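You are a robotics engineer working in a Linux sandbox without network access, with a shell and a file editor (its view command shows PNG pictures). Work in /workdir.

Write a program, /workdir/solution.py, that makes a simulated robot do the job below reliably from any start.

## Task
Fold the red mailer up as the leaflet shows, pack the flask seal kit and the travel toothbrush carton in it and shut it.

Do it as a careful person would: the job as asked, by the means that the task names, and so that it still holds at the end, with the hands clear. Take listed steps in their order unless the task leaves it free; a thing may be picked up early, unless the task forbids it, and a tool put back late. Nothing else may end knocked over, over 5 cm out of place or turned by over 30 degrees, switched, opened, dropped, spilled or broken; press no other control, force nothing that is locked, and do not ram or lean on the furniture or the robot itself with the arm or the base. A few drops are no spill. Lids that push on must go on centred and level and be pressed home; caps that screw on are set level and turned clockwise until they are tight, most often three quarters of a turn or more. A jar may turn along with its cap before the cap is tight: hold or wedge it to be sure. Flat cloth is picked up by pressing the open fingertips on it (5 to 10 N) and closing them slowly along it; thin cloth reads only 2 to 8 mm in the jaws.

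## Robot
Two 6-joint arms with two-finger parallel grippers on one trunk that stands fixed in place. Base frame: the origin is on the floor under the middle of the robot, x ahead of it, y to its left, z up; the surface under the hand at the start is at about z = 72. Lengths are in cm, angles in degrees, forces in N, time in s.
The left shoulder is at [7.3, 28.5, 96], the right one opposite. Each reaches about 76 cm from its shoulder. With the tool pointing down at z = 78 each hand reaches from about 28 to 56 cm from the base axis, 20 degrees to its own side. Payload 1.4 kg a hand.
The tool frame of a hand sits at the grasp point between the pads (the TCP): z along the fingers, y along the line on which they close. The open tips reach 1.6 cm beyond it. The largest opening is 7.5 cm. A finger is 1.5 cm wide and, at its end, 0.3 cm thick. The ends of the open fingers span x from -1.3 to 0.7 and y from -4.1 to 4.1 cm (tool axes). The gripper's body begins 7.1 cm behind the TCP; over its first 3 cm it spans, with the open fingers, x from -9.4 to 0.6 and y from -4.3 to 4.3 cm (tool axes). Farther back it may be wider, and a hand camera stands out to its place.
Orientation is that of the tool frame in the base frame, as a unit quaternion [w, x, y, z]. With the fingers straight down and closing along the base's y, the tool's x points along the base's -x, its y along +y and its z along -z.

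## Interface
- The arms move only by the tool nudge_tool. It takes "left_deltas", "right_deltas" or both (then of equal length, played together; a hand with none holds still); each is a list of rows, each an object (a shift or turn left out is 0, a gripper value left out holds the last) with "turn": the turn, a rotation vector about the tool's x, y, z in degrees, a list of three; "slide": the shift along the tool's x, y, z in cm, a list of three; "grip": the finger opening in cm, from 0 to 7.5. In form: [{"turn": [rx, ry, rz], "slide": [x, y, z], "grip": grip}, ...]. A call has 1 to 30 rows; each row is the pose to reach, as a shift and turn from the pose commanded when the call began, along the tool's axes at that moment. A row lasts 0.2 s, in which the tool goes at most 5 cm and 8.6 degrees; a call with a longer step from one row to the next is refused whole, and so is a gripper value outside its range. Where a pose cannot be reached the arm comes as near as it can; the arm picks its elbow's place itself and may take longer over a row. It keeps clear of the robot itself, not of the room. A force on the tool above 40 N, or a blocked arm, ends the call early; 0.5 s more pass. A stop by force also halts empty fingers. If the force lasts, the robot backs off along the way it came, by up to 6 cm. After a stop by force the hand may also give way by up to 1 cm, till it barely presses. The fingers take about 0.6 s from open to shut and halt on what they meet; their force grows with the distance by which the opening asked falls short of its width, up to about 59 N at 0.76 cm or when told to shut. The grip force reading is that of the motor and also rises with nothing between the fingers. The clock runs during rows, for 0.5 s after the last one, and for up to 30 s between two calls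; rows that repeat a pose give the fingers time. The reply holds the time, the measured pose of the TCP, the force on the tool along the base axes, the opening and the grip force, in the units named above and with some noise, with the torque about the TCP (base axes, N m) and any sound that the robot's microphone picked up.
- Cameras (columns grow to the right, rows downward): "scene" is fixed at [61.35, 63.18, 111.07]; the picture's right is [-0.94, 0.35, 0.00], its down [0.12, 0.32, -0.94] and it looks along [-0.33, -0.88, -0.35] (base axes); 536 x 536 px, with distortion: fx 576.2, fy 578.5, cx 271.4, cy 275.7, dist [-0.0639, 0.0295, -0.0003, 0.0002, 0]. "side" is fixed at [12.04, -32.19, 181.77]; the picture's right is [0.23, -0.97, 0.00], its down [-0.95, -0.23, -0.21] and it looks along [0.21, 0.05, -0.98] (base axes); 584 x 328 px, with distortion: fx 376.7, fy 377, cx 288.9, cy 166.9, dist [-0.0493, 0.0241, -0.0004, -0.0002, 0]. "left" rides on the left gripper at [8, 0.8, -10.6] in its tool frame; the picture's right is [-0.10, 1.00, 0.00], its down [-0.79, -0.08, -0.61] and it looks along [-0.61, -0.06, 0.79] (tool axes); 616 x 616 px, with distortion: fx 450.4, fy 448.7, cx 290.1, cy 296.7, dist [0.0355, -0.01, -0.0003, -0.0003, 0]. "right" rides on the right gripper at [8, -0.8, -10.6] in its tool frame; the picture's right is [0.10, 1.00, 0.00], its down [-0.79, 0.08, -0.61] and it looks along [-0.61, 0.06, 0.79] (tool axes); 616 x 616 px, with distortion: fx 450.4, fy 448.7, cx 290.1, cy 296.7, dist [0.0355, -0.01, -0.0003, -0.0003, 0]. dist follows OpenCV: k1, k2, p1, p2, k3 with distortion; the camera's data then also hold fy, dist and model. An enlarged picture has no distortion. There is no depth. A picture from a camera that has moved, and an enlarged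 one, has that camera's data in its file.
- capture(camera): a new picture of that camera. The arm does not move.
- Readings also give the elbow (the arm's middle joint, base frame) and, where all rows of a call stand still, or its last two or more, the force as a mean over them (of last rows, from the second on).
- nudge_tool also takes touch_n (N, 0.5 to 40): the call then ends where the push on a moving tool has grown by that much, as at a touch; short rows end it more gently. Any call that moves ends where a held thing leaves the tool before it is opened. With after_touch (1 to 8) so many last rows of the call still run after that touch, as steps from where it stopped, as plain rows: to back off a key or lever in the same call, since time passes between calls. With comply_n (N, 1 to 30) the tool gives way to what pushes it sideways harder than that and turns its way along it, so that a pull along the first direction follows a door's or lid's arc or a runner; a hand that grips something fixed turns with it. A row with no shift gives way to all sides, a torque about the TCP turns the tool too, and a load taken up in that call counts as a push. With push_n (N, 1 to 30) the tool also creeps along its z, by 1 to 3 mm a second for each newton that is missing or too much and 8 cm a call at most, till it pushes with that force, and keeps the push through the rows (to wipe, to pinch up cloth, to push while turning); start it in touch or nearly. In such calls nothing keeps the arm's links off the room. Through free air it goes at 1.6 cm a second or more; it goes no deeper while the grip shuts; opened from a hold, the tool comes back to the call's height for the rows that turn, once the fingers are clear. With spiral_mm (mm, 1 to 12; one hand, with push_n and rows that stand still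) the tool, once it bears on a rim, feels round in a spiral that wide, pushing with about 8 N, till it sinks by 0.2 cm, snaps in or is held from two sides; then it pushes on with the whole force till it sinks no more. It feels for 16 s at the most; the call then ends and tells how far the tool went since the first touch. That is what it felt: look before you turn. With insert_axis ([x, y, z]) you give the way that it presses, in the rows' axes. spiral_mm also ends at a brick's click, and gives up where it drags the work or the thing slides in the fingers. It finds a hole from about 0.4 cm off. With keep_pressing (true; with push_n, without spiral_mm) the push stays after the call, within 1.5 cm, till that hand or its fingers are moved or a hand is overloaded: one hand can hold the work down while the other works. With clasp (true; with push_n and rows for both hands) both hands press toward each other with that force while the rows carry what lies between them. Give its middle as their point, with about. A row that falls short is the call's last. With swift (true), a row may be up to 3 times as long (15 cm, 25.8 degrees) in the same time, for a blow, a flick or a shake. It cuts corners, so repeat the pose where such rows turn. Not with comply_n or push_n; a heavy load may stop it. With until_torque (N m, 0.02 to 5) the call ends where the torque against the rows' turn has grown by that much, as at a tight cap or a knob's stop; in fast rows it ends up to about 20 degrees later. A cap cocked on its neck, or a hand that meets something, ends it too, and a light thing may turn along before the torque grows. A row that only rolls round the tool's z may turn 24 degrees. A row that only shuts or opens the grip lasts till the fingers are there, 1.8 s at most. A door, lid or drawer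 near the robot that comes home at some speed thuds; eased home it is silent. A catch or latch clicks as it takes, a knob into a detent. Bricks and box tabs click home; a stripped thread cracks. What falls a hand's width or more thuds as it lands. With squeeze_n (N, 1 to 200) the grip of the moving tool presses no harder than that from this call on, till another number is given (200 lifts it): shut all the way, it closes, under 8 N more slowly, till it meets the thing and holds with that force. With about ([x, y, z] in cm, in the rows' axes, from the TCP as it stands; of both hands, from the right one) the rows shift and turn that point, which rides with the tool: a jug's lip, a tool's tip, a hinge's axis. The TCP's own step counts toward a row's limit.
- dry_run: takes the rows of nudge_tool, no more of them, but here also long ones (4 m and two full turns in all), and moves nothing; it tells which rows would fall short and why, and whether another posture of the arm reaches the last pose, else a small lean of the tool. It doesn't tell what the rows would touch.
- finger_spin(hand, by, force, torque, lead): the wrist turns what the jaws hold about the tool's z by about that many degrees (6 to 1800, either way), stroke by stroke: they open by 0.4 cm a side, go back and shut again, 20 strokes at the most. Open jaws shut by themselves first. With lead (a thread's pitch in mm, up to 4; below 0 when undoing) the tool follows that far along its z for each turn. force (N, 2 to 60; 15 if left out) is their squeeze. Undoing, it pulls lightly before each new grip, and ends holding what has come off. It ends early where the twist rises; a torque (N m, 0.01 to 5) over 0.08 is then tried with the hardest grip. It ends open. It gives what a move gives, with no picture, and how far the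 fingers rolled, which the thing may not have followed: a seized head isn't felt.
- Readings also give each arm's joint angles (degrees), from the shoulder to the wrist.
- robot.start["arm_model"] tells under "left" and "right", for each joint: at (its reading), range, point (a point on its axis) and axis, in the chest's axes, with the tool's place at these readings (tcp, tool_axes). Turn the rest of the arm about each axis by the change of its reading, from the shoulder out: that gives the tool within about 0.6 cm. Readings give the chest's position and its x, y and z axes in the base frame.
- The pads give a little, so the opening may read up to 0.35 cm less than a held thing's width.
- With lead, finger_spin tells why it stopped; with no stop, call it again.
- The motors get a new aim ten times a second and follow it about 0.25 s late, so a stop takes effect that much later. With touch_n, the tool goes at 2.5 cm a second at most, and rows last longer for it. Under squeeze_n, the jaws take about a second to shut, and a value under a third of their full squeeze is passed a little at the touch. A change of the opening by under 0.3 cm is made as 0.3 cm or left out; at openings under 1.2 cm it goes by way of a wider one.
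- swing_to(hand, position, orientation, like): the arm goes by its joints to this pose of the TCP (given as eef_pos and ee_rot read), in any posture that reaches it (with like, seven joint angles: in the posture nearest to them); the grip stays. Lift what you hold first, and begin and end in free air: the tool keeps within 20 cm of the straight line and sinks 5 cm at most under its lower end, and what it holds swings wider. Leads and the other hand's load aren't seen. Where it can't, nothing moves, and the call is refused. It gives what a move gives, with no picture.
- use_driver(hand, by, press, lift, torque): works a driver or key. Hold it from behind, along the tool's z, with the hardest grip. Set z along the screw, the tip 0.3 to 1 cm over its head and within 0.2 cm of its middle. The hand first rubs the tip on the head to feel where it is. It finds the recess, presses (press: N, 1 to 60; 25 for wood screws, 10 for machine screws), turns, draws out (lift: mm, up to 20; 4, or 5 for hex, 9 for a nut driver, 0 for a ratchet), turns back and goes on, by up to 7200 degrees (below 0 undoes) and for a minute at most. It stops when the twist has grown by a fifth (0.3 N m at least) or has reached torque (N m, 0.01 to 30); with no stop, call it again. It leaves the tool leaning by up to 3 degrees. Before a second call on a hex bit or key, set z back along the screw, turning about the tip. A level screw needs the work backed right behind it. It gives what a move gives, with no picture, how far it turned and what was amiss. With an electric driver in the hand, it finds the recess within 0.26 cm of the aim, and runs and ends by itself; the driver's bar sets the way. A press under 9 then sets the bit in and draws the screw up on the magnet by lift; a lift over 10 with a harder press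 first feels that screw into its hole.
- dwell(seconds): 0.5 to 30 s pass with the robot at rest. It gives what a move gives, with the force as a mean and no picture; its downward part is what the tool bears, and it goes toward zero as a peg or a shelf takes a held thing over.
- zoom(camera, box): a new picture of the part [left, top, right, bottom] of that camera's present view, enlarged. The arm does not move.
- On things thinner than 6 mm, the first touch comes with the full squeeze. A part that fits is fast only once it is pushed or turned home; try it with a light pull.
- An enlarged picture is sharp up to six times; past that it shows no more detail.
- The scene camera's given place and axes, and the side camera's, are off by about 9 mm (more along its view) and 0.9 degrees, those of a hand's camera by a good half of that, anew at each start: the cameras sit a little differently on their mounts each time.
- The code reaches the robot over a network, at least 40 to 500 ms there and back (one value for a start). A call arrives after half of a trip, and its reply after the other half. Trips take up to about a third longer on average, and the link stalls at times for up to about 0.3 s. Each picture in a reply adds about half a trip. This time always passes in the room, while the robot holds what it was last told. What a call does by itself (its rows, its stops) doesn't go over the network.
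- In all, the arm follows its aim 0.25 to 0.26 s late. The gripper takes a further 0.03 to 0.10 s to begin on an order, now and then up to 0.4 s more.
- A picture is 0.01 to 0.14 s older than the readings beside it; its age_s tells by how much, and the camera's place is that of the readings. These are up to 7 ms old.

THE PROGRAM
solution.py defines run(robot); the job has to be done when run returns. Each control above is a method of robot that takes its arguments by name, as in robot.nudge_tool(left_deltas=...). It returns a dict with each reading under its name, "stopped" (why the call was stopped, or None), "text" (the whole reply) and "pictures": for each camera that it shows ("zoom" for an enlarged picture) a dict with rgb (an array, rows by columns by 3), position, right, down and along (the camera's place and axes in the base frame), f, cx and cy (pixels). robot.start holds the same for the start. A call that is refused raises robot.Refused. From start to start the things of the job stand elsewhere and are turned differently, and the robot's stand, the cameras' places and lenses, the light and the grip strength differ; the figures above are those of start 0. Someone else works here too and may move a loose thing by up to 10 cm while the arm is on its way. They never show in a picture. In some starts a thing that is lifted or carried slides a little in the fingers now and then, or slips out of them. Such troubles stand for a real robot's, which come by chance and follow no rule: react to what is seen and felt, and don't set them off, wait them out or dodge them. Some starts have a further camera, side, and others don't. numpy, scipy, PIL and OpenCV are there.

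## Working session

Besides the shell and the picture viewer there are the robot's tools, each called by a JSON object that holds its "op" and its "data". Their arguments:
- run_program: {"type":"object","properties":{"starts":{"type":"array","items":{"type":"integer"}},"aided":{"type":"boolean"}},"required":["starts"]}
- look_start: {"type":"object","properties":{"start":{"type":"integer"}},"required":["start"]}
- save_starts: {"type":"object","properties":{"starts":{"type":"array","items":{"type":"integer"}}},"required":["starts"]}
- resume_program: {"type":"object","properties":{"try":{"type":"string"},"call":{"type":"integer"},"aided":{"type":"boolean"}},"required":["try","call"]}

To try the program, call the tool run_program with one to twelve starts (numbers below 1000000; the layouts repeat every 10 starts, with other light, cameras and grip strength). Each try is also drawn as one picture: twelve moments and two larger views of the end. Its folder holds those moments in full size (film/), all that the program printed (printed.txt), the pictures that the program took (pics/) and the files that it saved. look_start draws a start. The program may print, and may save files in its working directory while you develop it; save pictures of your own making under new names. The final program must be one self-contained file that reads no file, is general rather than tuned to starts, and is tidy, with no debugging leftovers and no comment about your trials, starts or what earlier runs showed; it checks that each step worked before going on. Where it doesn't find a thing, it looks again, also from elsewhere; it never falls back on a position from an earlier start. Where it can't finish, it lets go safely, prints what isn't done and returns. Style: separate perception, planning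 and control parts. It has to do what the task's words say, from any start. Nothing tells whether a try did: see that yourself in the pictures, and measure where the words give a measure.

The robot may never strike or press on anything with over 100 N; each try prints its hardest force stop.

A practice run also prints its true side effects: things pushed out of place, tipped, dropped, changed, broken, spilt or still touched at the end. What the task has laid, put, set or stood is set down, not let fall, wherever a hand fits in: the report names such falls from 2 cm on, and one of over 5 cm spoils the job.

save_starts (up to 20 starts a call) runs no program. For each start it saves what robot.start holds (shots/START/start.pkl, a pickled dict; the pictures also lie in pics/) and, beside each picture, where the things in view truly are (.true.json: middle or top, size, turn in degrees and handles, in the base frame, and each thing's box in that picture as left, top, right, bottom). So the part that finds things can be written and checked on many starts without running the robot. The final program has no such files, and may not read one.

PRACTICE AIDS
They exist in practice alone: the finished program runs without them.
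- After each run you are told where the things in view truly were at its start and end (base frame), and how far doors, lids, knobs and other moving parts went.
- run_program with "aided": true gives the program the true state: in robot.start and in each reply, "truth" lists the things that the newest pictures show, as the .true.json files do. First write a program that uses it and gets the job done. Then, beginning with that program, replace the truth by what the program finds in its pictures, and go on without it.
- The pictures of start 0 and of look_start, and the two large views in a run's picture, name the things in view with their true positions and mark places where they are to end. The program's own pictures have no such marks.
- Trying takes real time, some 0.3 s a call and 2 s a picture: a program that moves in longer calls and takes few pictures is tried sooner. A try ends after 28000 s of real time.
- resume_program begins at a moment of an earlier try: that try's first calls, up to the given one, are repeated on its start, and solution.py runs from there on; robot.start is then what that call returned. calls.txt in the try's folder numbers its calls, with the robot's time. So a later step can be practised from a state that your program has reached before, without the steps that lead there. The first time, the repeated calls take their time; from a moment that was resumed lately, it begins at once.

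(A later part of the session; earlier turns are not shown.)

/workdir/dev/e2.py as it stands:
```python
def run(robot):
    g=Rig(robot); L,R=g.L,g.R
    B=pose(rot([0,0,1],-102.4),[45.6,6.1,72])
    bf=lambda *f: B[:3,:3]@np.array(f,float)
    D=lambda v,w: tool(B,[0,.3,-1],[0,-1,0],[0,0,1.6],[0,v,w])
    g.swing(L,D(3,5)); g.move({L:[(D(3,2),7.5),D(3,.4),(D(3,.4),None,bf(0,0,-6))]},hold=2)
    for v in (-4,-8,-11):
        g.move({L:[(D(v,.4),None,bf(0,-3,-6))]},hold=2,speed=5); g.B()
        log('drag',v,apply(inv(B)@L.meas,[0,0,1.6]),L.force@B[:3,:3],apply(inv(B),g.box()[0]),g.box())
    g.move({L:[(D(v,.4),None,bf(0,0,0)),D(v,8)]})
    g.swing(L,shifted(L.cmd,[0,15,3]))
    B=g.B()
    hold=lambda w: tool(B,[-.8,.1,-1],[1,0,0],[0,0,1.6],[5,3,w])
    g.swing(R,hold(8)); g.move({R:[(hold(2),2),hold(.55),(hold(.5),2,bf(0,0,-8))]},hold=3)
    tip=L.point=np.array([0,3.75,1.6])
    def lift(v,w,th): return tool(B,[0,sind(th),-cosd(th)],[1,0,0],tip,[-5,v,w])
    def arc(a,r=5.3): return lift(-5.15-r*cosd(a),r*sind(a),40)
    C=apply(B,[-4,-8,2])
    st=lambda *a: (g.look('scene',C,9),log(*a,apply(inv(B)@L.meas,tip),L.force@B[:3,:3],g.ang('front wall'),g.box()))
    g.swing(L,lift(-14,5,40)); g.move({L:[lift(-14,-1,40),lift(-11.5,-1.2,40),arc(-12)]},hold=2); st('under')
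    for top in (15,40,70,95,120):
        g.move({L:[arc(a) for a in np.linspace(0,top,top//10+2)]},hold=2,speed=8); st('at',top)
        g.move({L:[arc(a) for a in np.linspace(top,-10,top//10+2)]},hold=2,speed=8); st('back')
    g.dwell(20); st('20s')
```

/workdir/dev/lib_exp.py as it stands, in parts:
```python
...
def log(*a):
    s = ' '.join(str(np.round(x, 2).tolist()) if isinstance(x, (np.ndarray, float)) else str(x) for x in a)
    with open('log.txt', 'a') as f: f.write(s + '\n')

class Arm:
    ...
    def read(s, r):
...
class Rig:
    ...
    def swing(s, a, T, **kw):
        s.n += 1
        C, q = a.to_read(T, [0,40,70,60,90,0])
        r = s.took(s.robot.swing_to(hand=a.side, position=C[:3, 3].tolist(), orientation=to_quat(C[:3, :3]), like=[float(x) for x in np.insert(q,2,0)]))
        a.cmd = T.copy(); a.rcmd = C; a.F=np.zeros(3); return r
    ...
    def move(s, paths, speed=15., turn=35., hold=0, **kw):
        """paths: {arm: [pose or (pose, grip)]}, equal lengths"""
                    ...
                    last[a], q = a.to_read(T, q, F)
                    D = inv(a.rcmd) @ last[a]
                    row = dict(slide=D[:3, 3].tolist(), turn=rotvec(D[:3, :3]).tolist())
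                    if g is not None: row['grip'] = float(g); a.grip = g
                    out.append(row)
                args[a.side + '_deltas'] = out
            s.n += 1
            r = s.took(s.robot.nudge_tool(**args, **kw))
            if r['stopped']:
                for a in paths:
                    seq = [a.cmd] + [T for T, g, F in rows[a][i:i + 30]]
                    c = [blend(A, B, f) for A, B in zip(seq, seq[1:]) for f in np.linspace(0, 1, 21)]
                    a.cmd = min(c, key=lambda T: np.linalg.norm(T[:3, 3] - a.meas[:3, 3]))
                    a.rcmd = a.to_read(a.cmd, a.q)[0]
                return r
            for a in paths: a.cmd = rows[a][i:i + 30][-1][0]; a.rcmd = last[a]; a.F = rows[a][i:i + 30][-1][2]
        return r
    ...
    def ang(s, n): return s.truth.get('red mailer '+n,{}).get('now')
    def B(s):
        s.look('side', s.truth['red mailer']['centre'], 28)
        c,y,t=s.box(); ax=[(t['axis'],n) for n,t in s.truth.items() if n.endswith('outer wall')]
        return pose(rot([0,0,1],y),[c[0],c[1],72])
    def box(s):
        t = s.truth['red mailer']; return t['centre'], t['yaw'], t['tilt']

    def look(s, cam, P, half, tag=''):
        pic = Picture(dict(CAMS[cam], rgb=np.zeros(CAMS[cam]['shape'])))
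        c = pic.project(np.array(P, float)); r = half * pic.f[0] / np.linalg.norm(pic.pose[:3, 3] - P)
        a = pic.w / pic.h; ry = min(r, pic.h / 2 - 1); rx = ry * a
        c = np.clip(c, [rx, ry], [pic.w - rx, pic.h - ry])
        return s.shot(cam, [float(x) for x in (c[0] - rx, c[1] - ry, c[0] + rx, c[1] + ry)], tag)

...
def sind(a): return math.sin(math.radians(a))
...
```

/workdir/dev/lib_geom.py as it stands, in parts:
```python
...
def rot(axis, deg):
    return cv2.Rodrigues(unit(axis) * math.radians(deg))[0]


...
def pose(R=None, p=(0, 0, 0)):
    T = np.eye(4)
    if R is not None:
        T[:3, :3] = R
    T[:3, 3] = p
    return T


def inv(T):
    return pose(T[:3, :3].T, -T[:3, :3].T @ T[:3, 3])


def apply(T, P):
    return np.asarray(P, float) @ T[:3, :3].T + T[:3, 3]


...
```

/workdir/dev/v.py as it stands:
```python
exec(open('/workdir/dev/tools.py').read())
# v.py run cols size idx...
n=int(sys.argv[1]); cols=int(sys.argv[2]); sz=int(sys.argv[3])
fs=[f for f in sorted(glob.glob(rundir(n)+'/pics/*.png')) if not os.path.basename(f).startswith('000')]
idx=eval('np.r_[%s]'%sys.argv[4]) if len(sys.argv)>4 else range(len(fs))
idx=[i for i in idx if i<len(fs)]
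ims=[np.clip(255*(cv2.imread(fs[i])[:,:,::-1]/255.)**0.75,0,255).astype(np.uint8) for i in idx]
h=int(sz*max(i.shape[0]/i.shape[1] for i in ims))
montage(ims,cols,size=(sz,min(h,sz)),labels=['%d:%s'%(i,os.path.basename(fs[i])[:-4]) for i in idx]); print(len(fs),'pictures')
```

{"op": "run_program", "data": {"starts": [4], "aided": true}}

```text
start 4: the program ran to its end; ended at 67 s after 38 calls; force stops 0; side effects: spares mailer is still touched; picture: runs/013_start4/film.png
truly, at the start (base frame, cm): red mailer middle [45.6, 6.1, 72.1], turned -102.0 degrees; flask seal kit middle [56.2, 40.2, 72.9], turned -168.0 degrees; red mailer inside top [46.0, 6.0, 72.3], turned -102.0 degrees; travel toothbrush carton middle [52.6, -21.5, 72.9], turned -156.0 degrees; red mailer right inner wall middle [41.3, -13.3, 72.1], turned to -0.0 degrees (shut 90.0, open 0.0); red mailer right wall top middle [42.0, -10.0, 72.1], turned to -0.0 degrees (shut 90.0, open 0.0); red mailer left inner wall middle [49.9, 25.5, 72.1], turned to -0.0 degrees (shut 90.0, open 0.0)
truly, at the end (base frame, cm): red mailer middle [37.5, 8.2, 72.1], turned -99.0 degrees; flask seal kit middle [56.2, 40.2, 72.9], turned -168.0 degrees; red mailer inside top [37.9, 8.1, 72.3], turned -99.0 degrees; travel toothbrush carton middle [52.6, -21.5, 72.9], turned -156.0 degrees; red mailer right outer wall middle [35.5, -4.7, 72.1], turned to 0.0 degrees (shut 90.0, open 0.0); red mailer right back ear middle [43.8, -4.7, 72.2], turned to 0.0 degrees (shut 90.0, open 0.0); red mailer back wall middle [45.8, 6.9, 72.1], turned to 0.0 degrees (shut 90.0, open 0.0); red mailer front wall middle [29.4, 9.4, 72.2], turned to 0.0 degrees (shut 90.0, open 0.0); red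 mailer left front ear middle [31.3, 21.0, 72.2], turned to 0.0 degrees (shut 90.0, open 0.0); red mailer right wall top middle [35.0, -8.1, 72.1], turned to 0.0 degrees (shut 90.0, open 0.0); red mailer right front ear middle [27.7, -2.2, 72.2], turned to 0.0 degrees (shut 90.0, open 0.0); red mailer right inner wall middle [34.5, -11.5, 72.1], turned to -0.0 degrees (shut 90.0, open 0.0); red mailer right lid wing middle [52.1, -5.2, 72.2], turned to 0.0 degrees (shut 90.0, open 0.0); red mailer lid middle [53.8, 5.7, 72.1], turned to -0.0 degrees (shut 90.0, open 0.0); red mailer left outer wall middle [39.5, 21.0, 72.1], turned to -0.0 degrees (shut 90.0, open 0.0); red mailer left wall top middle [40.1, 24.5, 72.1], turned to -0.0 degrees (shut 90.0, open 0.0)
truly, parts that move: red mailer right inner wall turns from 90 (shut) to 0 (open) degrees: -0 at the start, -0 to -0 on the way, -0 at the end; red mailer right wall top turns from 90 (shut) to 0 (open) degrees: -0 at the start, -0 to -0 on the way, 0 at the end; red mailer left inner wall turns from 90 (shut) to 0 (open) degrees: -0 at the start, -0 to -0 on the way, 0 at the end; red mailer back wall turns from 90 (shut) to 0 (open) degrees: -0 at the start, -0 to -0 on the way, 0 at the end; red mailer front wall turns from 90 (shut) to 0 (open) degrees: 0 at the start, 0 to 0 on the way, 0 at the end; red mailer right outer wall turns from 90 (shut) to 0 (open) degrees: -0 at the start, -0 to -0 on the way, 0 at the end; red mailer right back ear turns from 90 (shut) to 0 (open) degrees: 0 at the start, 0 to 0 on the way, 0 at the end; red mailer left back ear turns from 90 (shut) to 0 (open) degrees: 0 at the start, 0 to 0 on the way, 0 at the end
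```

```bash
cd /workdir; cat runs/013_start4/log.txt | cut -c1-160; rm /tmp/a.png; python3 dev/v.py 13 6 260 4:16
```

```text
drag -4 [-0.13, -3.35, 0.46] [0.69, 5.74, 4.51] [-0.38, -3.87, 0.1] ([41.9, 7.3, 72.1], -99.0, 0)
drag -8 [-0.17, -7.2, 0.46] [0.58, 4.92, 5.06] [-0.35, -6.32, 0.1] ([39.5, 7.8, 72.1], -99.0, 0)
drag -11 [-0.17, -10.17, 0.43] [0.44, 4.96, 4.85] [-0.35, -8.17, 0.1] ([37.7, 8.2, 72.1], -99.0, 0)
>> left hand out of reach, approached as far as the arm can: row 1 (row 1: the arm would meet the robot's body; short by 0.9 cm and 0.0 degrees)
under [-5.17, -14.28, 2.83] [0.87, -0.37, 4.5] 0.0 ([37.5, 8.2, 72.1], -99.0, 0)
at 15 [-4.99, -14.01, 5.36] [0.37, -0.33, -3.29] 0.0 ([37.5, 8.2, 72.1], -99.0, 0)
back [-4.99, -14.16, 3.06] [-0.52, -0.24, 3.48] 0.0 ([37.5, 8.2, 72.1], -99.0, 0)
at 40 [-5.06, -12.87, 7.31] [1.41, -0.59, -3.08] 0.0 ([37.5, 8.2, 72.1], -99.0, 0)
back [-4.89, -13.94, 3.18] [0.42, -0.39, 2.73] 0.0 ([37.5, 8.2, 72.1], -99.0, 0)
at 70 [-5.0, -10.6, 9.0] [0.55, -2.67, 0.47] 0.0 ([37.5, 8.2, 72.1], -99.0, 0)
back [-4.93, -14.08, 3.05] [-0.03, 0.29, 1.69] 0.0 ([37.5, 8.2, 72.1], -99.0, 0)
at 95 [-5.11, -8.62, 9.19] [0.51, -3.28, 0.94] 0.0 ([37.5, 8.2, 72.1], -99.0, 0)
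back [-4.93, -14.02, 3.13] [0.06, 0.63, 2.7] 0.0 ([37.5, 8.2, 72.1], -99.0, 0)
at 120 [-5.19, -6.34, 8.59] [-0.14, -3.55, 1.52] 0.0 ([37.5, 8.2, 72.1], -99.0, 0)
back [-4.84, -13.95, 3.14] [1.16, -0.42, 3.35] 0.0 ([37.5, 8.2, 72.1], -99.0, 0)
20s [-4.89, -13.96, 3.13] [-0.08, 0.15, 0.71] 0.0 ([37.5, 8.2, 72.1], -99.0, 0)
16 pictures
```

View /tmp/a.png

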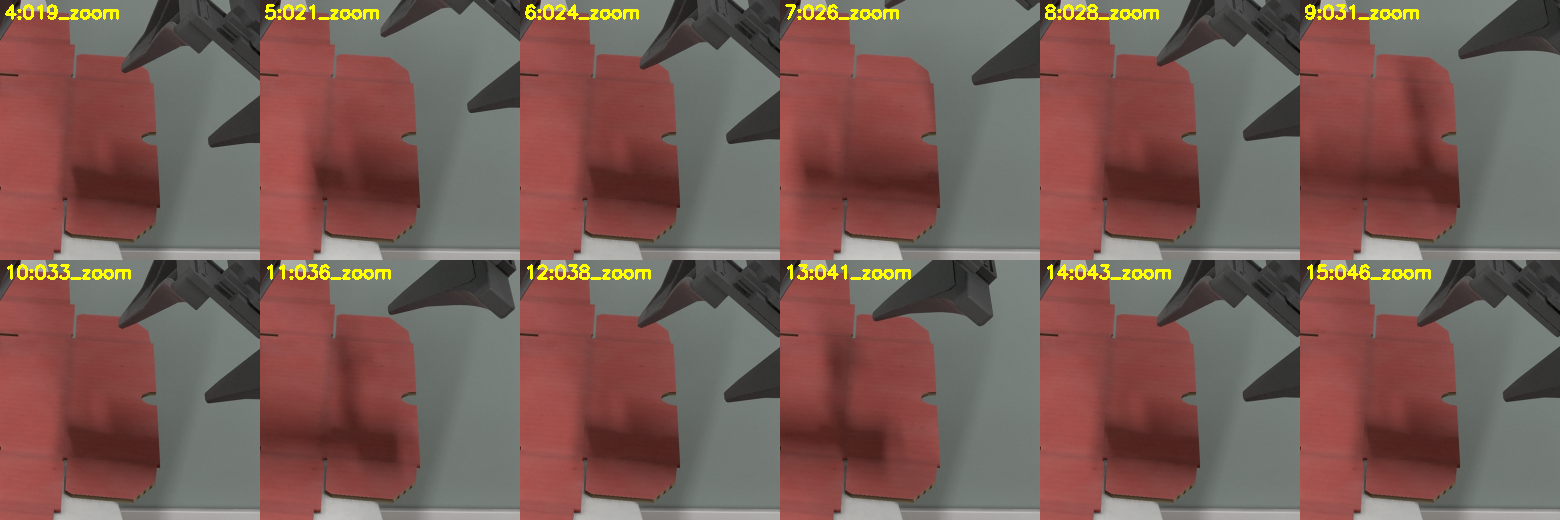

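```bash
cd /workdir; sed -n 8,16p runs/013_start4/calls.txt | tr '\n' ';'; python3 - <<'E'
s=open('/workdir/dev/e2.py').read()
a=s.index("    D=lambda"); b=s.index("    B=g.B()\n")
s=s[:a]+"    B=pose(rot([0,0,1],-99),[37.7,8.2,72])\n"+s[b+len("    B=g.B()\n"):]
s=s.replace("r*sind(a),40)","r*sind(a),min(40,20+max(a,0)/2))").replace("g.swing(L,lift(-14,5,40)); g.move({L:[lift(-14,-1,40),lift(-11.5,-1.2,40),arc(-12)]}","g.swing(L,lift(-12.5,5,20)); g.move({L:[lift(-12.5,-2,20),lift(-10.7,-2,20),arc(-12)]}")
s=s.replace("def arc(a,r=5.3)","def arc(a,r=5.2)")
open('/workdir/dev/e2.py','w').write(s)
s=open('/workdir/dev/lib_exp.py').read()
s=s.replace("            if r['stopped']:\n","            if 'out of reach' in r['text']: raise RuntimeError('short')\n            if r['stopped']:\n")
open('/workdir/dev/lib_exp.py','w').write(s)
E
dev/mk.sh lib_geom.py lib_box.py s4.py lib_exp.py e2.py; python3 dev/mock.py 4 37.5 8 -101 2>&1 | tail -3
```

```text
8 9.5 s zoom;9 11.5 s nudge_tool;10 12.5 s swing_to;11 12.5 s zoom;12 14.1 s swing_to;13 16.7 s nudge_tool;14 18.1 s swing_to;15 18.9 s nudge_tool;16 18.9 s zoom;ok 27 calls
```

{"op": "resume_program", "data": {"try": "013_start4", "call": 11, "aided": true}}

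```text
start 4: the program ran to its end; ended at 69 s after 27 calls; force stops 0; side effects: spares mailer is still touched; spares mailer front is still touched; picture: runs/014_start4/film.png
truly, at the start (base frame, cm): red mailer middle [45.6, 6.1, 72.1], turned -102.0 degrees; flask seal kit middle [56.2, 40.2, 72.9], turned -168.0 degrees; red mailer inside top [46.0, 6.0, 72.3], turned -102.0 degrees; travel toothbrush carton middle [52.6, -21.5, 72.9], turned -156.0 degrees; red mailer right inner wall middle [41.3, -13.3, 72.1], turned to -0.0 degrees (shut 90.0, open 0.0); red mailer right wall top middle [42.0, -10.0, 72.1], turned to -0.0 degrees (shut 90.0, open 0.0); red mailer left inner wall middle [49.9, 25.5, 72.1], turned to -0.0 degrees (shut 90.0, open 0.0)
truly, at the end (base frame, cm): red mailer middle [37.7, 8.2, 72.5], turned -99.0 degrees; flask seal kit middle [56.2, 40.2, 72.9], turned -168.0 degrees; red mailer inside top [38.0, 8.1, 72.6], turned -99.0 degrees; travel toothbrush carton middle [52.6, -21.5, 72.9], turned -156.0 degrees; red mailer front wall middle [29.6, 9.6, 71.9], turned to -11.1 degrees (shut 90.0, open 0.0); red mailer left front ear middle [31.6, 21.1, 72.3], turned to 0.3 degrees (shut 90.0, open 0.0); red mailer back wall middle [45.9, 6.9, 72.5], turned to 0.0 degrees (shut 90.0, open 0.0); red mailer right back ear middle [43.8, -4.7, 72.2], turned to 1.7 degrees (shut 90.0, open 0.0); red mailer right outer wall middle [35.5, -4.6, 72.1], turned to 1.9 degrees (shut 90.0, open 0.0); red mailer left outer wall middle [39.8, 21.0, 72.9], turned to -0.0 degrees (shut 90.0, open 0.0); red mailer right wall top middle [35.0, -8.1, 72.1], turned to -0.0 degrees (shut 90.0, open 0.0); red mailer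 right front ear middle [27.8, -2.1, 71.5], turned to 0.0 degrees (shut 90.0, open 0.0); red mailer left wall top middle [40.3, 24.5, 73.0], turned to -0.0 degrees (shut 90.0, open 0.0); red mailer right lid wing middle [52.1, -5.3, 72.2], turned to 1.5 degrees (shut 90.0, open 0.0); red mailer right inner wall middle [34.4, -11.4, 72.2], turned to -0.0 degrees (shut 90.0, open 0.0); red mailer lid middle [53.9, 5.5, 72.5], turned to 0.0 degrees (shut 90.0, open 0.0)
truly, parts that move: red mailer right inner wall turns from 90 (shut) to 0 (open) degrees: -0 at the start, -0 to -0 on the way, -0 at the end; red mailer right wall top turns from 90 (shut) to 0 (open) degrees: -0 at the start, -0 to -0 on the way, -0 at the end; red mailer left inner wall turns from 90 (shut) to 0 (open) degrees: -0 at the start, -0 to -0 on the way, 0 at the end; red mailer back wall turns from 90 (shut) to 0 (open) degrees: -0 at the start, -0 to -0 on the way, 0 at the end; red mailer front wall turns from 90 (shut) to 0 (open) degrees: 0 at the start, -12.5 to 1.1 on the way, -11.1 at the end; red mailer right outer wall turns from 90 (shut) to 0 (open) degrees: -0 at the start, -0 to 2.1 on the way, 1.9 at the end; red mailer right back ear turns from 90 (shut) to 0 (open) degrees: 0 at the start, 0 to 1.9 on the way, 1.7 at the end; red mailer left back ear turns from 90 (shut) to 0 (open) degrees: 0 at the start, 0 to 0 on the way, 0 at the end
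```

```bash
cd /workdir; cat runs/014_*/log.txt | cut -c1-160; rm /tmp/a.png; python3 dev/v.py 14 6 260
```

```text
under [-4.94, -10.92, -1.43] [0.87, -0.95, -3.9] 0.7 ([37.6, 8.2, 72.1], -99.0, 0)
at 15 [-5.0, -10.37, 1.32] [-0.21, 2.22, -2.5] 1.1 ([37.7, 8.2, 72.1], -100.0, 0)
back [-4.93, -10.23, -0.29] [-1.84, -4.51, 10.56] -11.0 ([37.6, 8.2, 72.5], -99.0, 2)
at 40 [-5.01, -9.26, 3.21] [-0.14, 2.0, -1.76] 0.0 ([37.7, 8.2, 72.1], -100.0, 0)
back [-5.0, -10.22, -0.27] [-1.41, -4.13, 10.75] -10.7 ([37.6, 8.2, 72.5], -99.0, 2)
at 70 [-5.07, -6.96, 4.88] [0.71, -1.81, -0.61] 0.0 ([37.7, 8.2, 72.1], -100.0, 0)
back [-5.03, -10.3, -0.41] [-2.29, -5.01, 11.82] -12.5 ([37.6, 8.2, 72.5], -99.0, 2)
at 95 [-5.03, -4.79, 5.3] [0.45, -2.25, 1.26] 0.1 ([37.7, 8.2, 72.1], -100.0, 0)
back [-5.01, -10.21, -0.3] [-2.06, -4.16, 12.82] -11.5 ([37.6, 8.2, 72.5], -99.0, 2)
at 120 [-5.14, -2.81, 4.5] [0.38, -2.79, 2.15] 0.1 ([37.7, 8.2, 72.1], -100.0, 0)
back [-5.02, -10.23, -0.27] [-1.2, -5.11, 11.66] -10.8 ([37.6, 8.2, 72.5], -99.0, 2)
20s [-5.0, -10.23, -0.29] [-1.3, -4.03, 10.51] -11.1 ([37.7, 8.2, 72.5], -99.0, 2)
13 pictures
```

View /tmp/a.png

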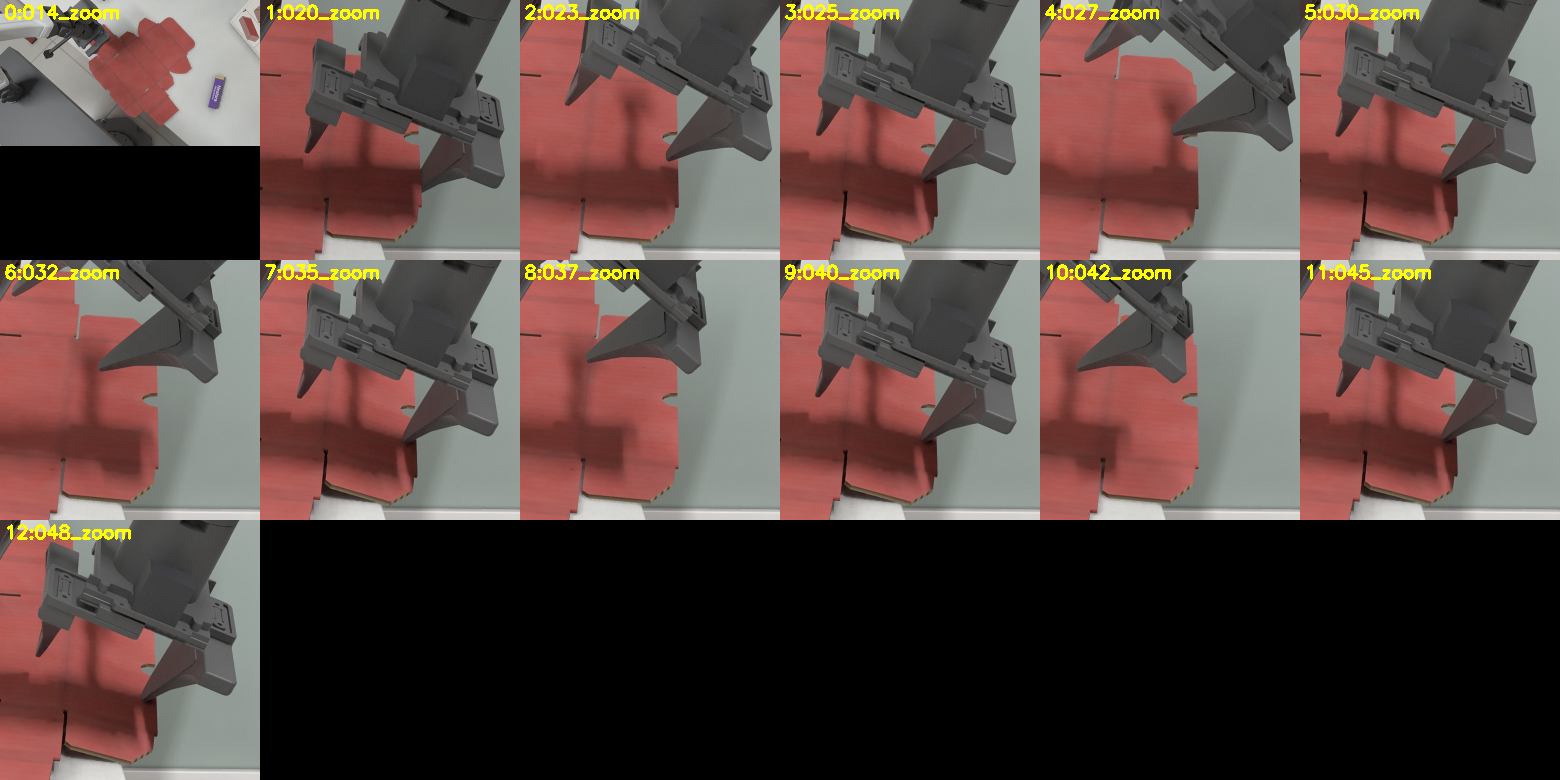

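```bash
cd /workdir; python3 - <<'E'
s=open('/workdir/dev/e2.py').read()
a=s.index("    def arc(a")
s=s[:a]+'''    C=apply(B,[-5,-9,1])
    st=lambda *a: (g.look('scene',C,5),log(*a,apply(inv(B)@L.meas,tip),L.force@B[:3,:3],g.ang('front wall'),g.box()))
    g.swing(L,lift(-12.5,5,20)); g.move({L:[lift(-12.5,-2,20),lift(-10.7,-2,22)]},hold=2); st('under')
    for v,w,th in ((-10,-2,24),(-9.3,-1.5,26),(-9,-1,28),(-8.8,-.5,30),(-8.6,0,32),(-8.4,.6,35),(-8.2,1.2,38),(-8,2,40),(-7.5,3,40),(-7,4,40),(-6,4.6,40)):
        g.move({L:[lift(v,w,th)]},hold=2,speed=8); st('at',v,w)
'''
s=s.replace("[5,3,w]","[5,-1,w]")
open('/workdir/dev/e2.py','w').write(s)
E
dev/mk.sh lib_geom.py lib_box.py s4.py lib_exp.py e2.py; python3 dev/mock.py 4 37.5 8 -101 2>&1 | tail -3
```

```text
ok 27 calls
```

{"op": "resume_program", "data": {"try": "013_start4", "call": 11, "aided": true}}

```text
start 4: the program ran to its end; ended at 34 s after 27 calls; force stops 0; side effects: spares mailer is still touched; picture: runs/015_start4/film.png
truly, at the start (base frame, cm): red mailer middle [45.6, 6.1, 72.1], turned -102.0 degrees; flask seal kit middle [56.2, 40.2, 72.9], turned -168.0 degrees; red mailer inside top [46.0, 6.0, 72.3], turned -102.0 degrees; travel toothbrush carton middle [52.6, -21.5, 72.9], turned -156.0 degrees; red mailer right inner wall middle [41.3, -13.3, 72.1], turned to -0.0 degrees (shut 90.0, open 0.0); red mailer right wall top middle [42.0, -10.0, 72.1], turned to -0.0 degrees (shut 90.0, open 0.0); red mailer left inner wall middle [49.9, 25.5, 72.1], turned to -0.0 degrees (shut 90.0, open 0.0)
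truly, at the end (base frame, cm): red mailer middle [38.3, 8.0, 72.1], turned -104.0 degrees; flask seal kit middle [56.2, 40.2, 72.9], turned -168.0 degrees; red mailer inside top [38.6, 7.9, 72.3], turned -104.0 degrees; travel toothbrush carton middle [52.6, -21.5, 72.9], turned -156.0 degrees; red mailer right outer wall middle [35.2, -4.6, 72.2], turned to 0.7 degrees (shut 90.0, open 0.0); red mailer front wall middle [30.2, 10.0, 72.2], turned to 0.0 degrees (shut 90.0, open 0.0); red mailer right front ear middle [27.5, -1.5, 72.2], turned to 0.0 degrees (shut 90.0, open 0.0); red mailer right wall top middle [34.3, -8.0, 72.2], turned to 0.0 degrees (shut 90.0, open 0.0); red mailer right back ear middle [43.4, -5.3, 72.2], turned to 0.8 degrees (shut 90.0, open 0.0); red mailer left front ear middle [33.1, 21.4, 72.2], turned to 0.0 degrees (shut 90.0, open 0.0); red mailer back wall middle [46.3, 6.0, 72.2], turned to 0.0 degrees (shut 90.0, open 0.0); red mailer left outer wall middle [41.3, 20.6, 72.2], turned to 0.1 degrees (shut 90.0, open 0.0); red mailer right inner wall middle [33.5, -11.3, 72.3], turned to 0.0 degrees (shut 90.0, open 0.0); red mailer left wall top middle [42.2, 24.0, 72.2], turned to -0.1 degrees (shut 90.0, open 0.0); red mailer left back ear middle [49.0, 17.5, 72.2], turned to 0.0 degrees (shut 90.0, open 0.0); red mailer left inner wall middle [43.0, 27.3, 72.2], turned to -0.0 degrees (shut 90.0, open 0.0)
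truly, parts that move: red mailer right inner wall turns from 90 (shut) to 0 (open) degrees: -0 at the start, -0 to -0 on the way, 0 at the end; red mailer right wall top turns from 90 (shut) to 0 (open) degrees: -0 at the start, -0 to -0 on the way, 0 at the end; red mailer left inner wall turns from 90 (shut) to 0 (open) degrees: -0 at the start, -0 to -0 on the way, -0 at the end; red mailer left front ear turns from 90 (shut) to 0 (open) degrees: 0 at the start, 0 to 0 on the way, 0 at the end; red mailer left outer wall turns from 90 (shut) to 0 (open) degrees: 0 at the start, 0 to 0.1 on the way, 0.1 at the end; red mailer left wall top turns from 90 (shut) to 0 (open) degrees: 0 at the start, -0.1 to 0 on the way, -0.1 at the end; red mailer left back ear turns from 90 (shut) to 0 (open) degrees: 0 at the start, 0 to 0 on the way, 0 at the end; red mailer front wall turns from 90 (shut) to 0 (open) degrees: 0 at the start, 0 to 9.3 on the way, 0 at the end
```

```bash
cd /workdir; cat runs/015_*/log.txt | cut -c1-160; rm /tmp/a.png; python3 dev/v.py 15 6 260 1:13
```

```text
under [-4.66, -10.91, -1.87] [0.54, -1.66, 1.67] 0.0 ([37.5, 8.2, 72.1], -99.0, 0)
at -10 -2 [-4.72, -10.63, -1.95] [0.94, -0.27, 2.23] -0.0 ([37.5, 8.2, 72.1], -99.0, 0)
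at -9.3 -1.5 [-4.92, -10.47, -1.95] [1.76, -0.66, -3.08] 0.4 ([37.6, 8.2, 72.1], -99.0, 0)
at -9 -1 [-5.04, -10.28, -1.57] [1.13, 0.17, -4.42] 3.2 ([37.7, 8.1, 72.1], -100.0, 0)
at -8.8 -0.5 [-5.18, -10.25, -1.19] [0.38, 1.54, -3.65] 4.4 ([37.8, 8.1, 72.1], -100.0, 0)
at -8.6 0 [-5.37, -10.16, -0.77] [-0.19, 1.43, -3.7] 5.6 ([37.9, 8.1, 72.1], -101.0, 0)
at -8.4 0.6 [-5.48, -10.1, -0.35] [-0.08, 1.04, -4.23] 6.3 ([38.0, 8.1, 72.1], -102.0, 0)
at -8.2 1.2 [-5.57, -10.16, -0.0] [-0.1, 0.53, -3.77] 7.2 ([38.0, 8.0, 72.1], -102.0, 0)
at -8 2 [-5.69, -10.12, 0.61] [-0.33, 1.21, -5.36] 9.3 ([38.1, 8.0, 72.2], -103.0, 0)
at -7.5 3 [-5.43, -8.97, 2.01] [0.22, -1.67, -5.87] 0.0 ([38.3, 8.0, 72.1], -104.0, 0)
at -7 4 [-4.95, -7.0, 4.04] [0.93, -0.21, -2.24] 0.0 ([38.3, 8.0, 72.1], -104.0, 0)
at -6 4.6 [-5.14, -6.1, 4.54] [1.57, -0.63, -3.59] 0.0 ([38.3, 8.0, 72.1], -104.0, 0)
13 pictures
```

View /tmp/a.png

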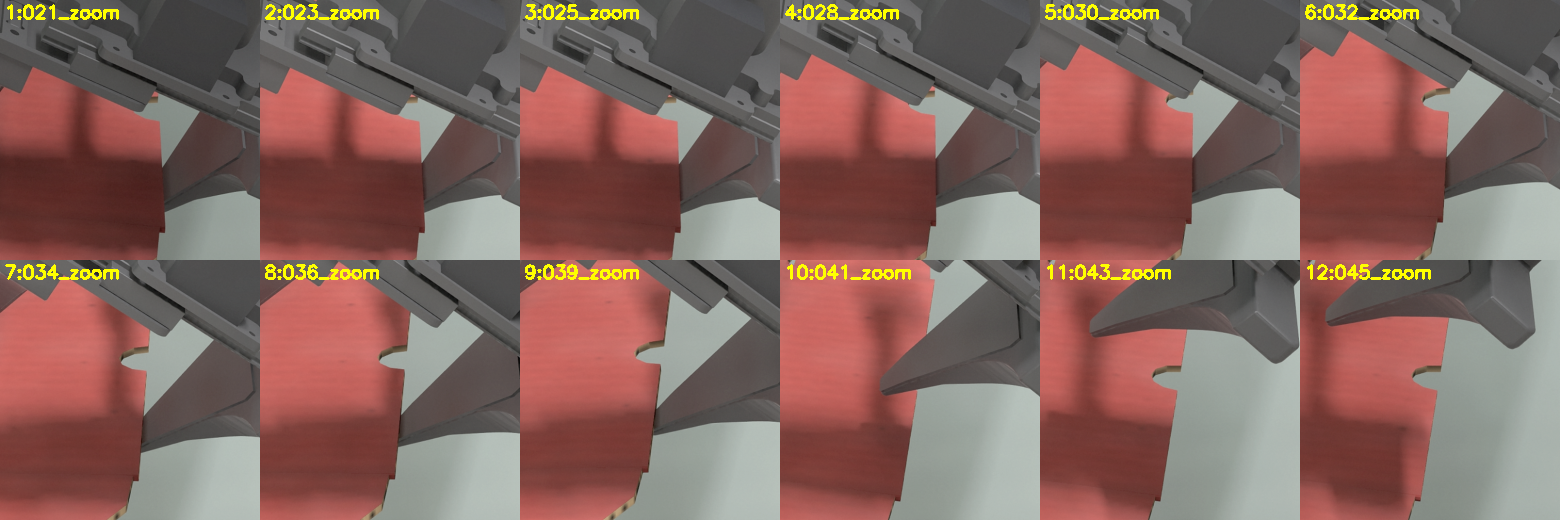

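```bash
cd /workdir; ls; ls runs dev; cat dev/lib_geom.py dev/lib_box.py
```

```text
__pycache__
dev
mont.py
pics
runs
shots
solution.py
start0
summ.py
dev:
a1.py
a2.py
a3.py
base0.py
cam.py
e1.py
e2.py
geo.py
lib_box.py
lib_exp.py
lib_fit0.py
lib_geom.py
mk.sh
mock.py
s4.py
tools.py
v.py

runs:
002_start4
003_start4
004_start4
005_start4
006_start4
007_start4
008_start4
009_start4
010_start4
011_start4
012_start4
013_start4
014_start4
015_start4
import math
import time

import cv2
import numpy as np
from scipy.spatial.transform import Rotation as Rot

TABLE_Z = 72.0


def unit(v):
    v = np.asarray(v, float)
    return v / np.linalg.norm(v)


def rot(axis, deg):
    return cv2.Rodrigues(unit(axis) * math.radians(deg))[0]


def rotvec(R):
    """Rotation vector in degrees."""
    return np.degrees(Rot.from_matrix(R).as_rotvec())


def from_rotvec(v):
    return cv2.Rodrigues(np.radians(np.asarray(v, float)))[0]


def pose(R=None, p=(0, 0, 0)):
    T = np.eye(4)
    if R is not None:
        T[:3, :3] = R
    T[:3, 3] = p
    return T


def inv(T):
    return pose(T[:3, :3].T, -T[:3, :3].T @ T[:3, 3])


def apply(T, P):
    return np.asarray(P, float) @ T[:3, :3].T + T[:3, 3]


def turn_about(point, axis, deg):
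    R = rot(axis, deg)
    point = np.asarray(point, float)
    return pose(R, point - R @ point)


def shifted(T, d):
    return pose(T[:3, :3], T[:3, 3] + np.asarray(d, float))


def blend(A, B, s):
    R = A[:3, :3] @ from_rotvec(s * rotvec(A[:3, :3].T @ B[:3, :3]))
    return pose(R, A[:3, 3] + s * (B[:3, 3] - A[:3, 3]))


def gap(A, B):
    """Distance (cm) and angle (degrees) between two poses."""
    return (float(np.linalg.norm(A[:3, 3] - B[:3, 3])),
            float(np.linalg.norm(rotvec(A[:3, :3].T @ B[:3, :3]))))


def from_quat(q):
    return Rot.from_quat([q[1], q[2], q[3], q[0]]).as_matrix()


def to_quat(R):
    x, y, z, w = Rot.from_matrix(R).as_quat()
    return [float(w), float(x), float(y), float(z)]


def frame(z, x):
    """Tool axes with the fingers along z and the camera side as near to x as can be."""
    z = unit(z)
    x = unit(np.asarray(x, float) - np.dot(x, z) * z)
    return np.column_stack([x, np.cross(z, x), z])


def wrap(deg):
    return (deg + 180.0) % 360.0 - 180.0


class Kinematics:
    """One arm's chain, taken from the robot's own description."""

    def __init__(self, model, chest):
        keep = [0, 1, 3, 4, 5, 6]
        self.at = np.array(model['at'], float)[keep]
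        self.range = np.array(model['range'], float)[keep]
        self.point = np.array(model['point'], float)[keep] + chest
        self.axis = np.array([unit(model['axis'][i]) for i in keep])
        u, _, vt = np.linalg.svd(np.array(model['tool_axes'], float).T)
        self.tool = pose(u @ vt, np.array(model['tcp'], float) + chest)

    def chain(self, q):
        """Tool pose, and each joint's point and axis, at the joint angles q."""
        T = np.eye(4)
        points, axes = [], []
        for i in range(6):
            points.append(apply(T, self.point[i]))
            axes.append(T[:3, :3] @ self.axis[i])
            T = T @ turn_about(self.point[i], self.axis[i], q[i] - self.at[i])
        return T @ self.tool, np.array(points), np.array(axes)

    def solve(self, goal, q):
        """Joint angles near q for the tool pose, and what is left of the error."""
        q = np.array(q, float)
        for _ in range(60):
            T, points, axes = self.chain(q)
            e = np.r_[goal[:3, 3] - T[:3, 3], 20 * np.radians(rotvec(goal[:3, :3] @ T[:3, :3].T))]
            if np.linalg.norm(e) < 0.01:
                break
            J = np.vstack([np.cross(axes, T[:3, 3] - points).T, 20 * axes.T])
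            step = np.degrees(np.linalg.solve(J.T @ J + 0.5 * np.eye(6), J.T @ e))
            step *= min(1.0, 20 / np.abs(step).max())
            new = np.clip(q + step, self.range[:, 0], self.range[:, 1])
            if np.abs(new - q).max() < 0.005:
                break
            q = new
        return q, float(np.linalg.norm(e))

    def margin(self, q):
        return float(np.minimum(q - self.range[:, 0], self.range[:, 1] - q).min())


# ---------------------------------------------------------------------------
# The mailer: u runs to its right, v to its back, w up; origin under the base's middle
# ---------------------------------------------------------------------------

CARD = 0.26


def _mirror(points):
    return [(-u, v) for u, v in reversed(points)]


def _panels():
    """name: (parent, point on the crease, crease axis, outline on the flat blank)."""
    notch = [(1.08 * math.cos(a), -11.45 + 1.08 * math.sin(a)) for a in np.linspace(math.pi, 0, 7)]
    corner = [(6.07 + 2.2 * math.cos(a), 25.0 + 2.2 * math.sin(a)) for a in np.linspace(0, math.pi / 2, 5)]
    panels = {
        'base': (None, None, None, [(-9.84, -5.15), (9.84, -5.15), (9.84, 5.15), (-9.84, 5.15)]),
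        'front': ('base', (0, -5.15), (-1, 0),
                  [(-9.55, -11.45)] + notch + [(9.55, -11.45), (9.55, -5.15), (-9.55, -5.15)]),
        'back': ('base', (0, 5.15), (1, 0), [(-9.55, 5.15), (9.55, 5.15), (9.55, 11.5), (-9.55, 11.5)]),
        'lid': ('back', (0, 11.5), (1, 0), [(-8.75, 11.5), (8.75, 11.5), (8.75, 21.35), (-8.75, 21.35)]),
        'flap': ('lid', (0, 21.3), (1, 0), [(-8.27, 21.3), (8.27, 21.3)] + corner + _mirror(corner)),
    }
    ear = [(9.5, 5.5), (13.8, 5.5), (14.25, 5.95), (14.25, 9.66), (11.8, 11.11), (9.5, 11.28)]
    sided = {
        'front_ear': ('front', 9.5, [(u, -v) for u, v in reversed(ear)]),
        'back_ear': ('back', 9.5, ear),
        'outer': ('base', 9.84, [(9.84, -5.31), (16.17, -5.31), (16.17, 5.31), (9.84, 5.31)]),
        'top': ('outer', 16.13, [(16.13, -4.88), (16.8, -4.86), (16.8, 4.86), (16.13, 4.88)]),
        'inner': ('top', 16.8, [(16.8, -4.86), (22.97, -4.56), (22.97, 4.56), (16.8, 4.86)]),
        'wing': ('lid', 8.69, [(8.69, 11.8), (9.63, 11.9), (10.47, 12.23), (11.36, 12.79), (12.45, 13.79),
                               (13.24, 14.72), (14.12, 16.05), (14.12, 18.85), (8.69, 20.9)]),
    }
    for side, s in (('R', 1), ('L', -1)):
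        for name, (parent, u, outline) in sided.items():
            parent = parent + side if parent in sided else parent
            panels[name + side] = (parent, (s * u, 0), (0, -s), outline if s > 0 else _mirror(outline))
    return panels


PANELS = _panels()
CREASES = [name for name in PANELS if name != 'base']


def panel_frames(angles):
    """Each panel's map from the flat blank into the box's frame."""
    frames = {'base': np.eye(4)}
    for name in CREASES:
        parent, point, axis, _ = PANELS[name]
        a = angles.get(name, 0.0)
        frames[name] = frames[parent] @ turn_about((*point, CARD / 2), (*axis, 0), a) if a else frames[parent]
    return frames


class Picture:
    """A picture with its camera; `pose` maps camera axes (right, down, along) into the base frame."""

    def __init__(self, data):
        self.rgb = data['rgb']
        u, _, vt = np.linalg.svd(np.column_stack([data['right'], data['down'], data['along']]))
        self.given = pose(u @ vt, data['position'])
        self.pose = self.given.copy()
        self.f = np.array([data['f'], data.get('fy', data['f'])], float)
        self.c = np.array([data['cx'], data['cy']], float)
        dist = data.get('dist')
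        self.dist = np.zeros(5) if dist is None else np.asarray(dist, float)
        self.h, self.w = self.rgb.shape[:2]

    def to_pixels(self, Q):
        """Pixels of points given in the camera's axes."""
        depth = np.maximum(Q[..., 2], 0.5)
        x, y = Q[..., 0] / depth, Q[..., 1] / depth
        k1, k2, p1, p2, k3 = self.dist
        r2 = np.minimum(x * x + y * y, 1.5)
        radial = 1 + r2 * (k1 + r2 * (k2 + r2 * k3))
        xd = x * radial + 2 * p1 * x * y + p2 * (r2 + 2 * x * x)
        yd = y * radial + p1 * (r2 + 2 * y * y) + 2 * p2 * x * y
        return np.stack([xd, yd], -1) * self.f + self.c

    def project(self, P):
        return self.to_pixels(apply(inv(self.pose), P))

    def rays(self, pixels):
        K = np.array([[self.f[0], 0, self.c[0]], [0, self.f[1], self.c[1]], [0, 0, 1]])
        xy = cv2.undistortPoints(np.asarray(pixels, float).reshape(-1, 1, 2), K, self.dist).reshape(-1, 2)
        return np.column_stack([xy, np.ones(len(xy))]) @ self.pose[:3, :3].T

    def on_level(self, pixels, z):
        d = self.rays(pixels)
        return self.pose[:3, 3] + d * ((z - self.pose[2, 3]) / d[:, 2:3])
```

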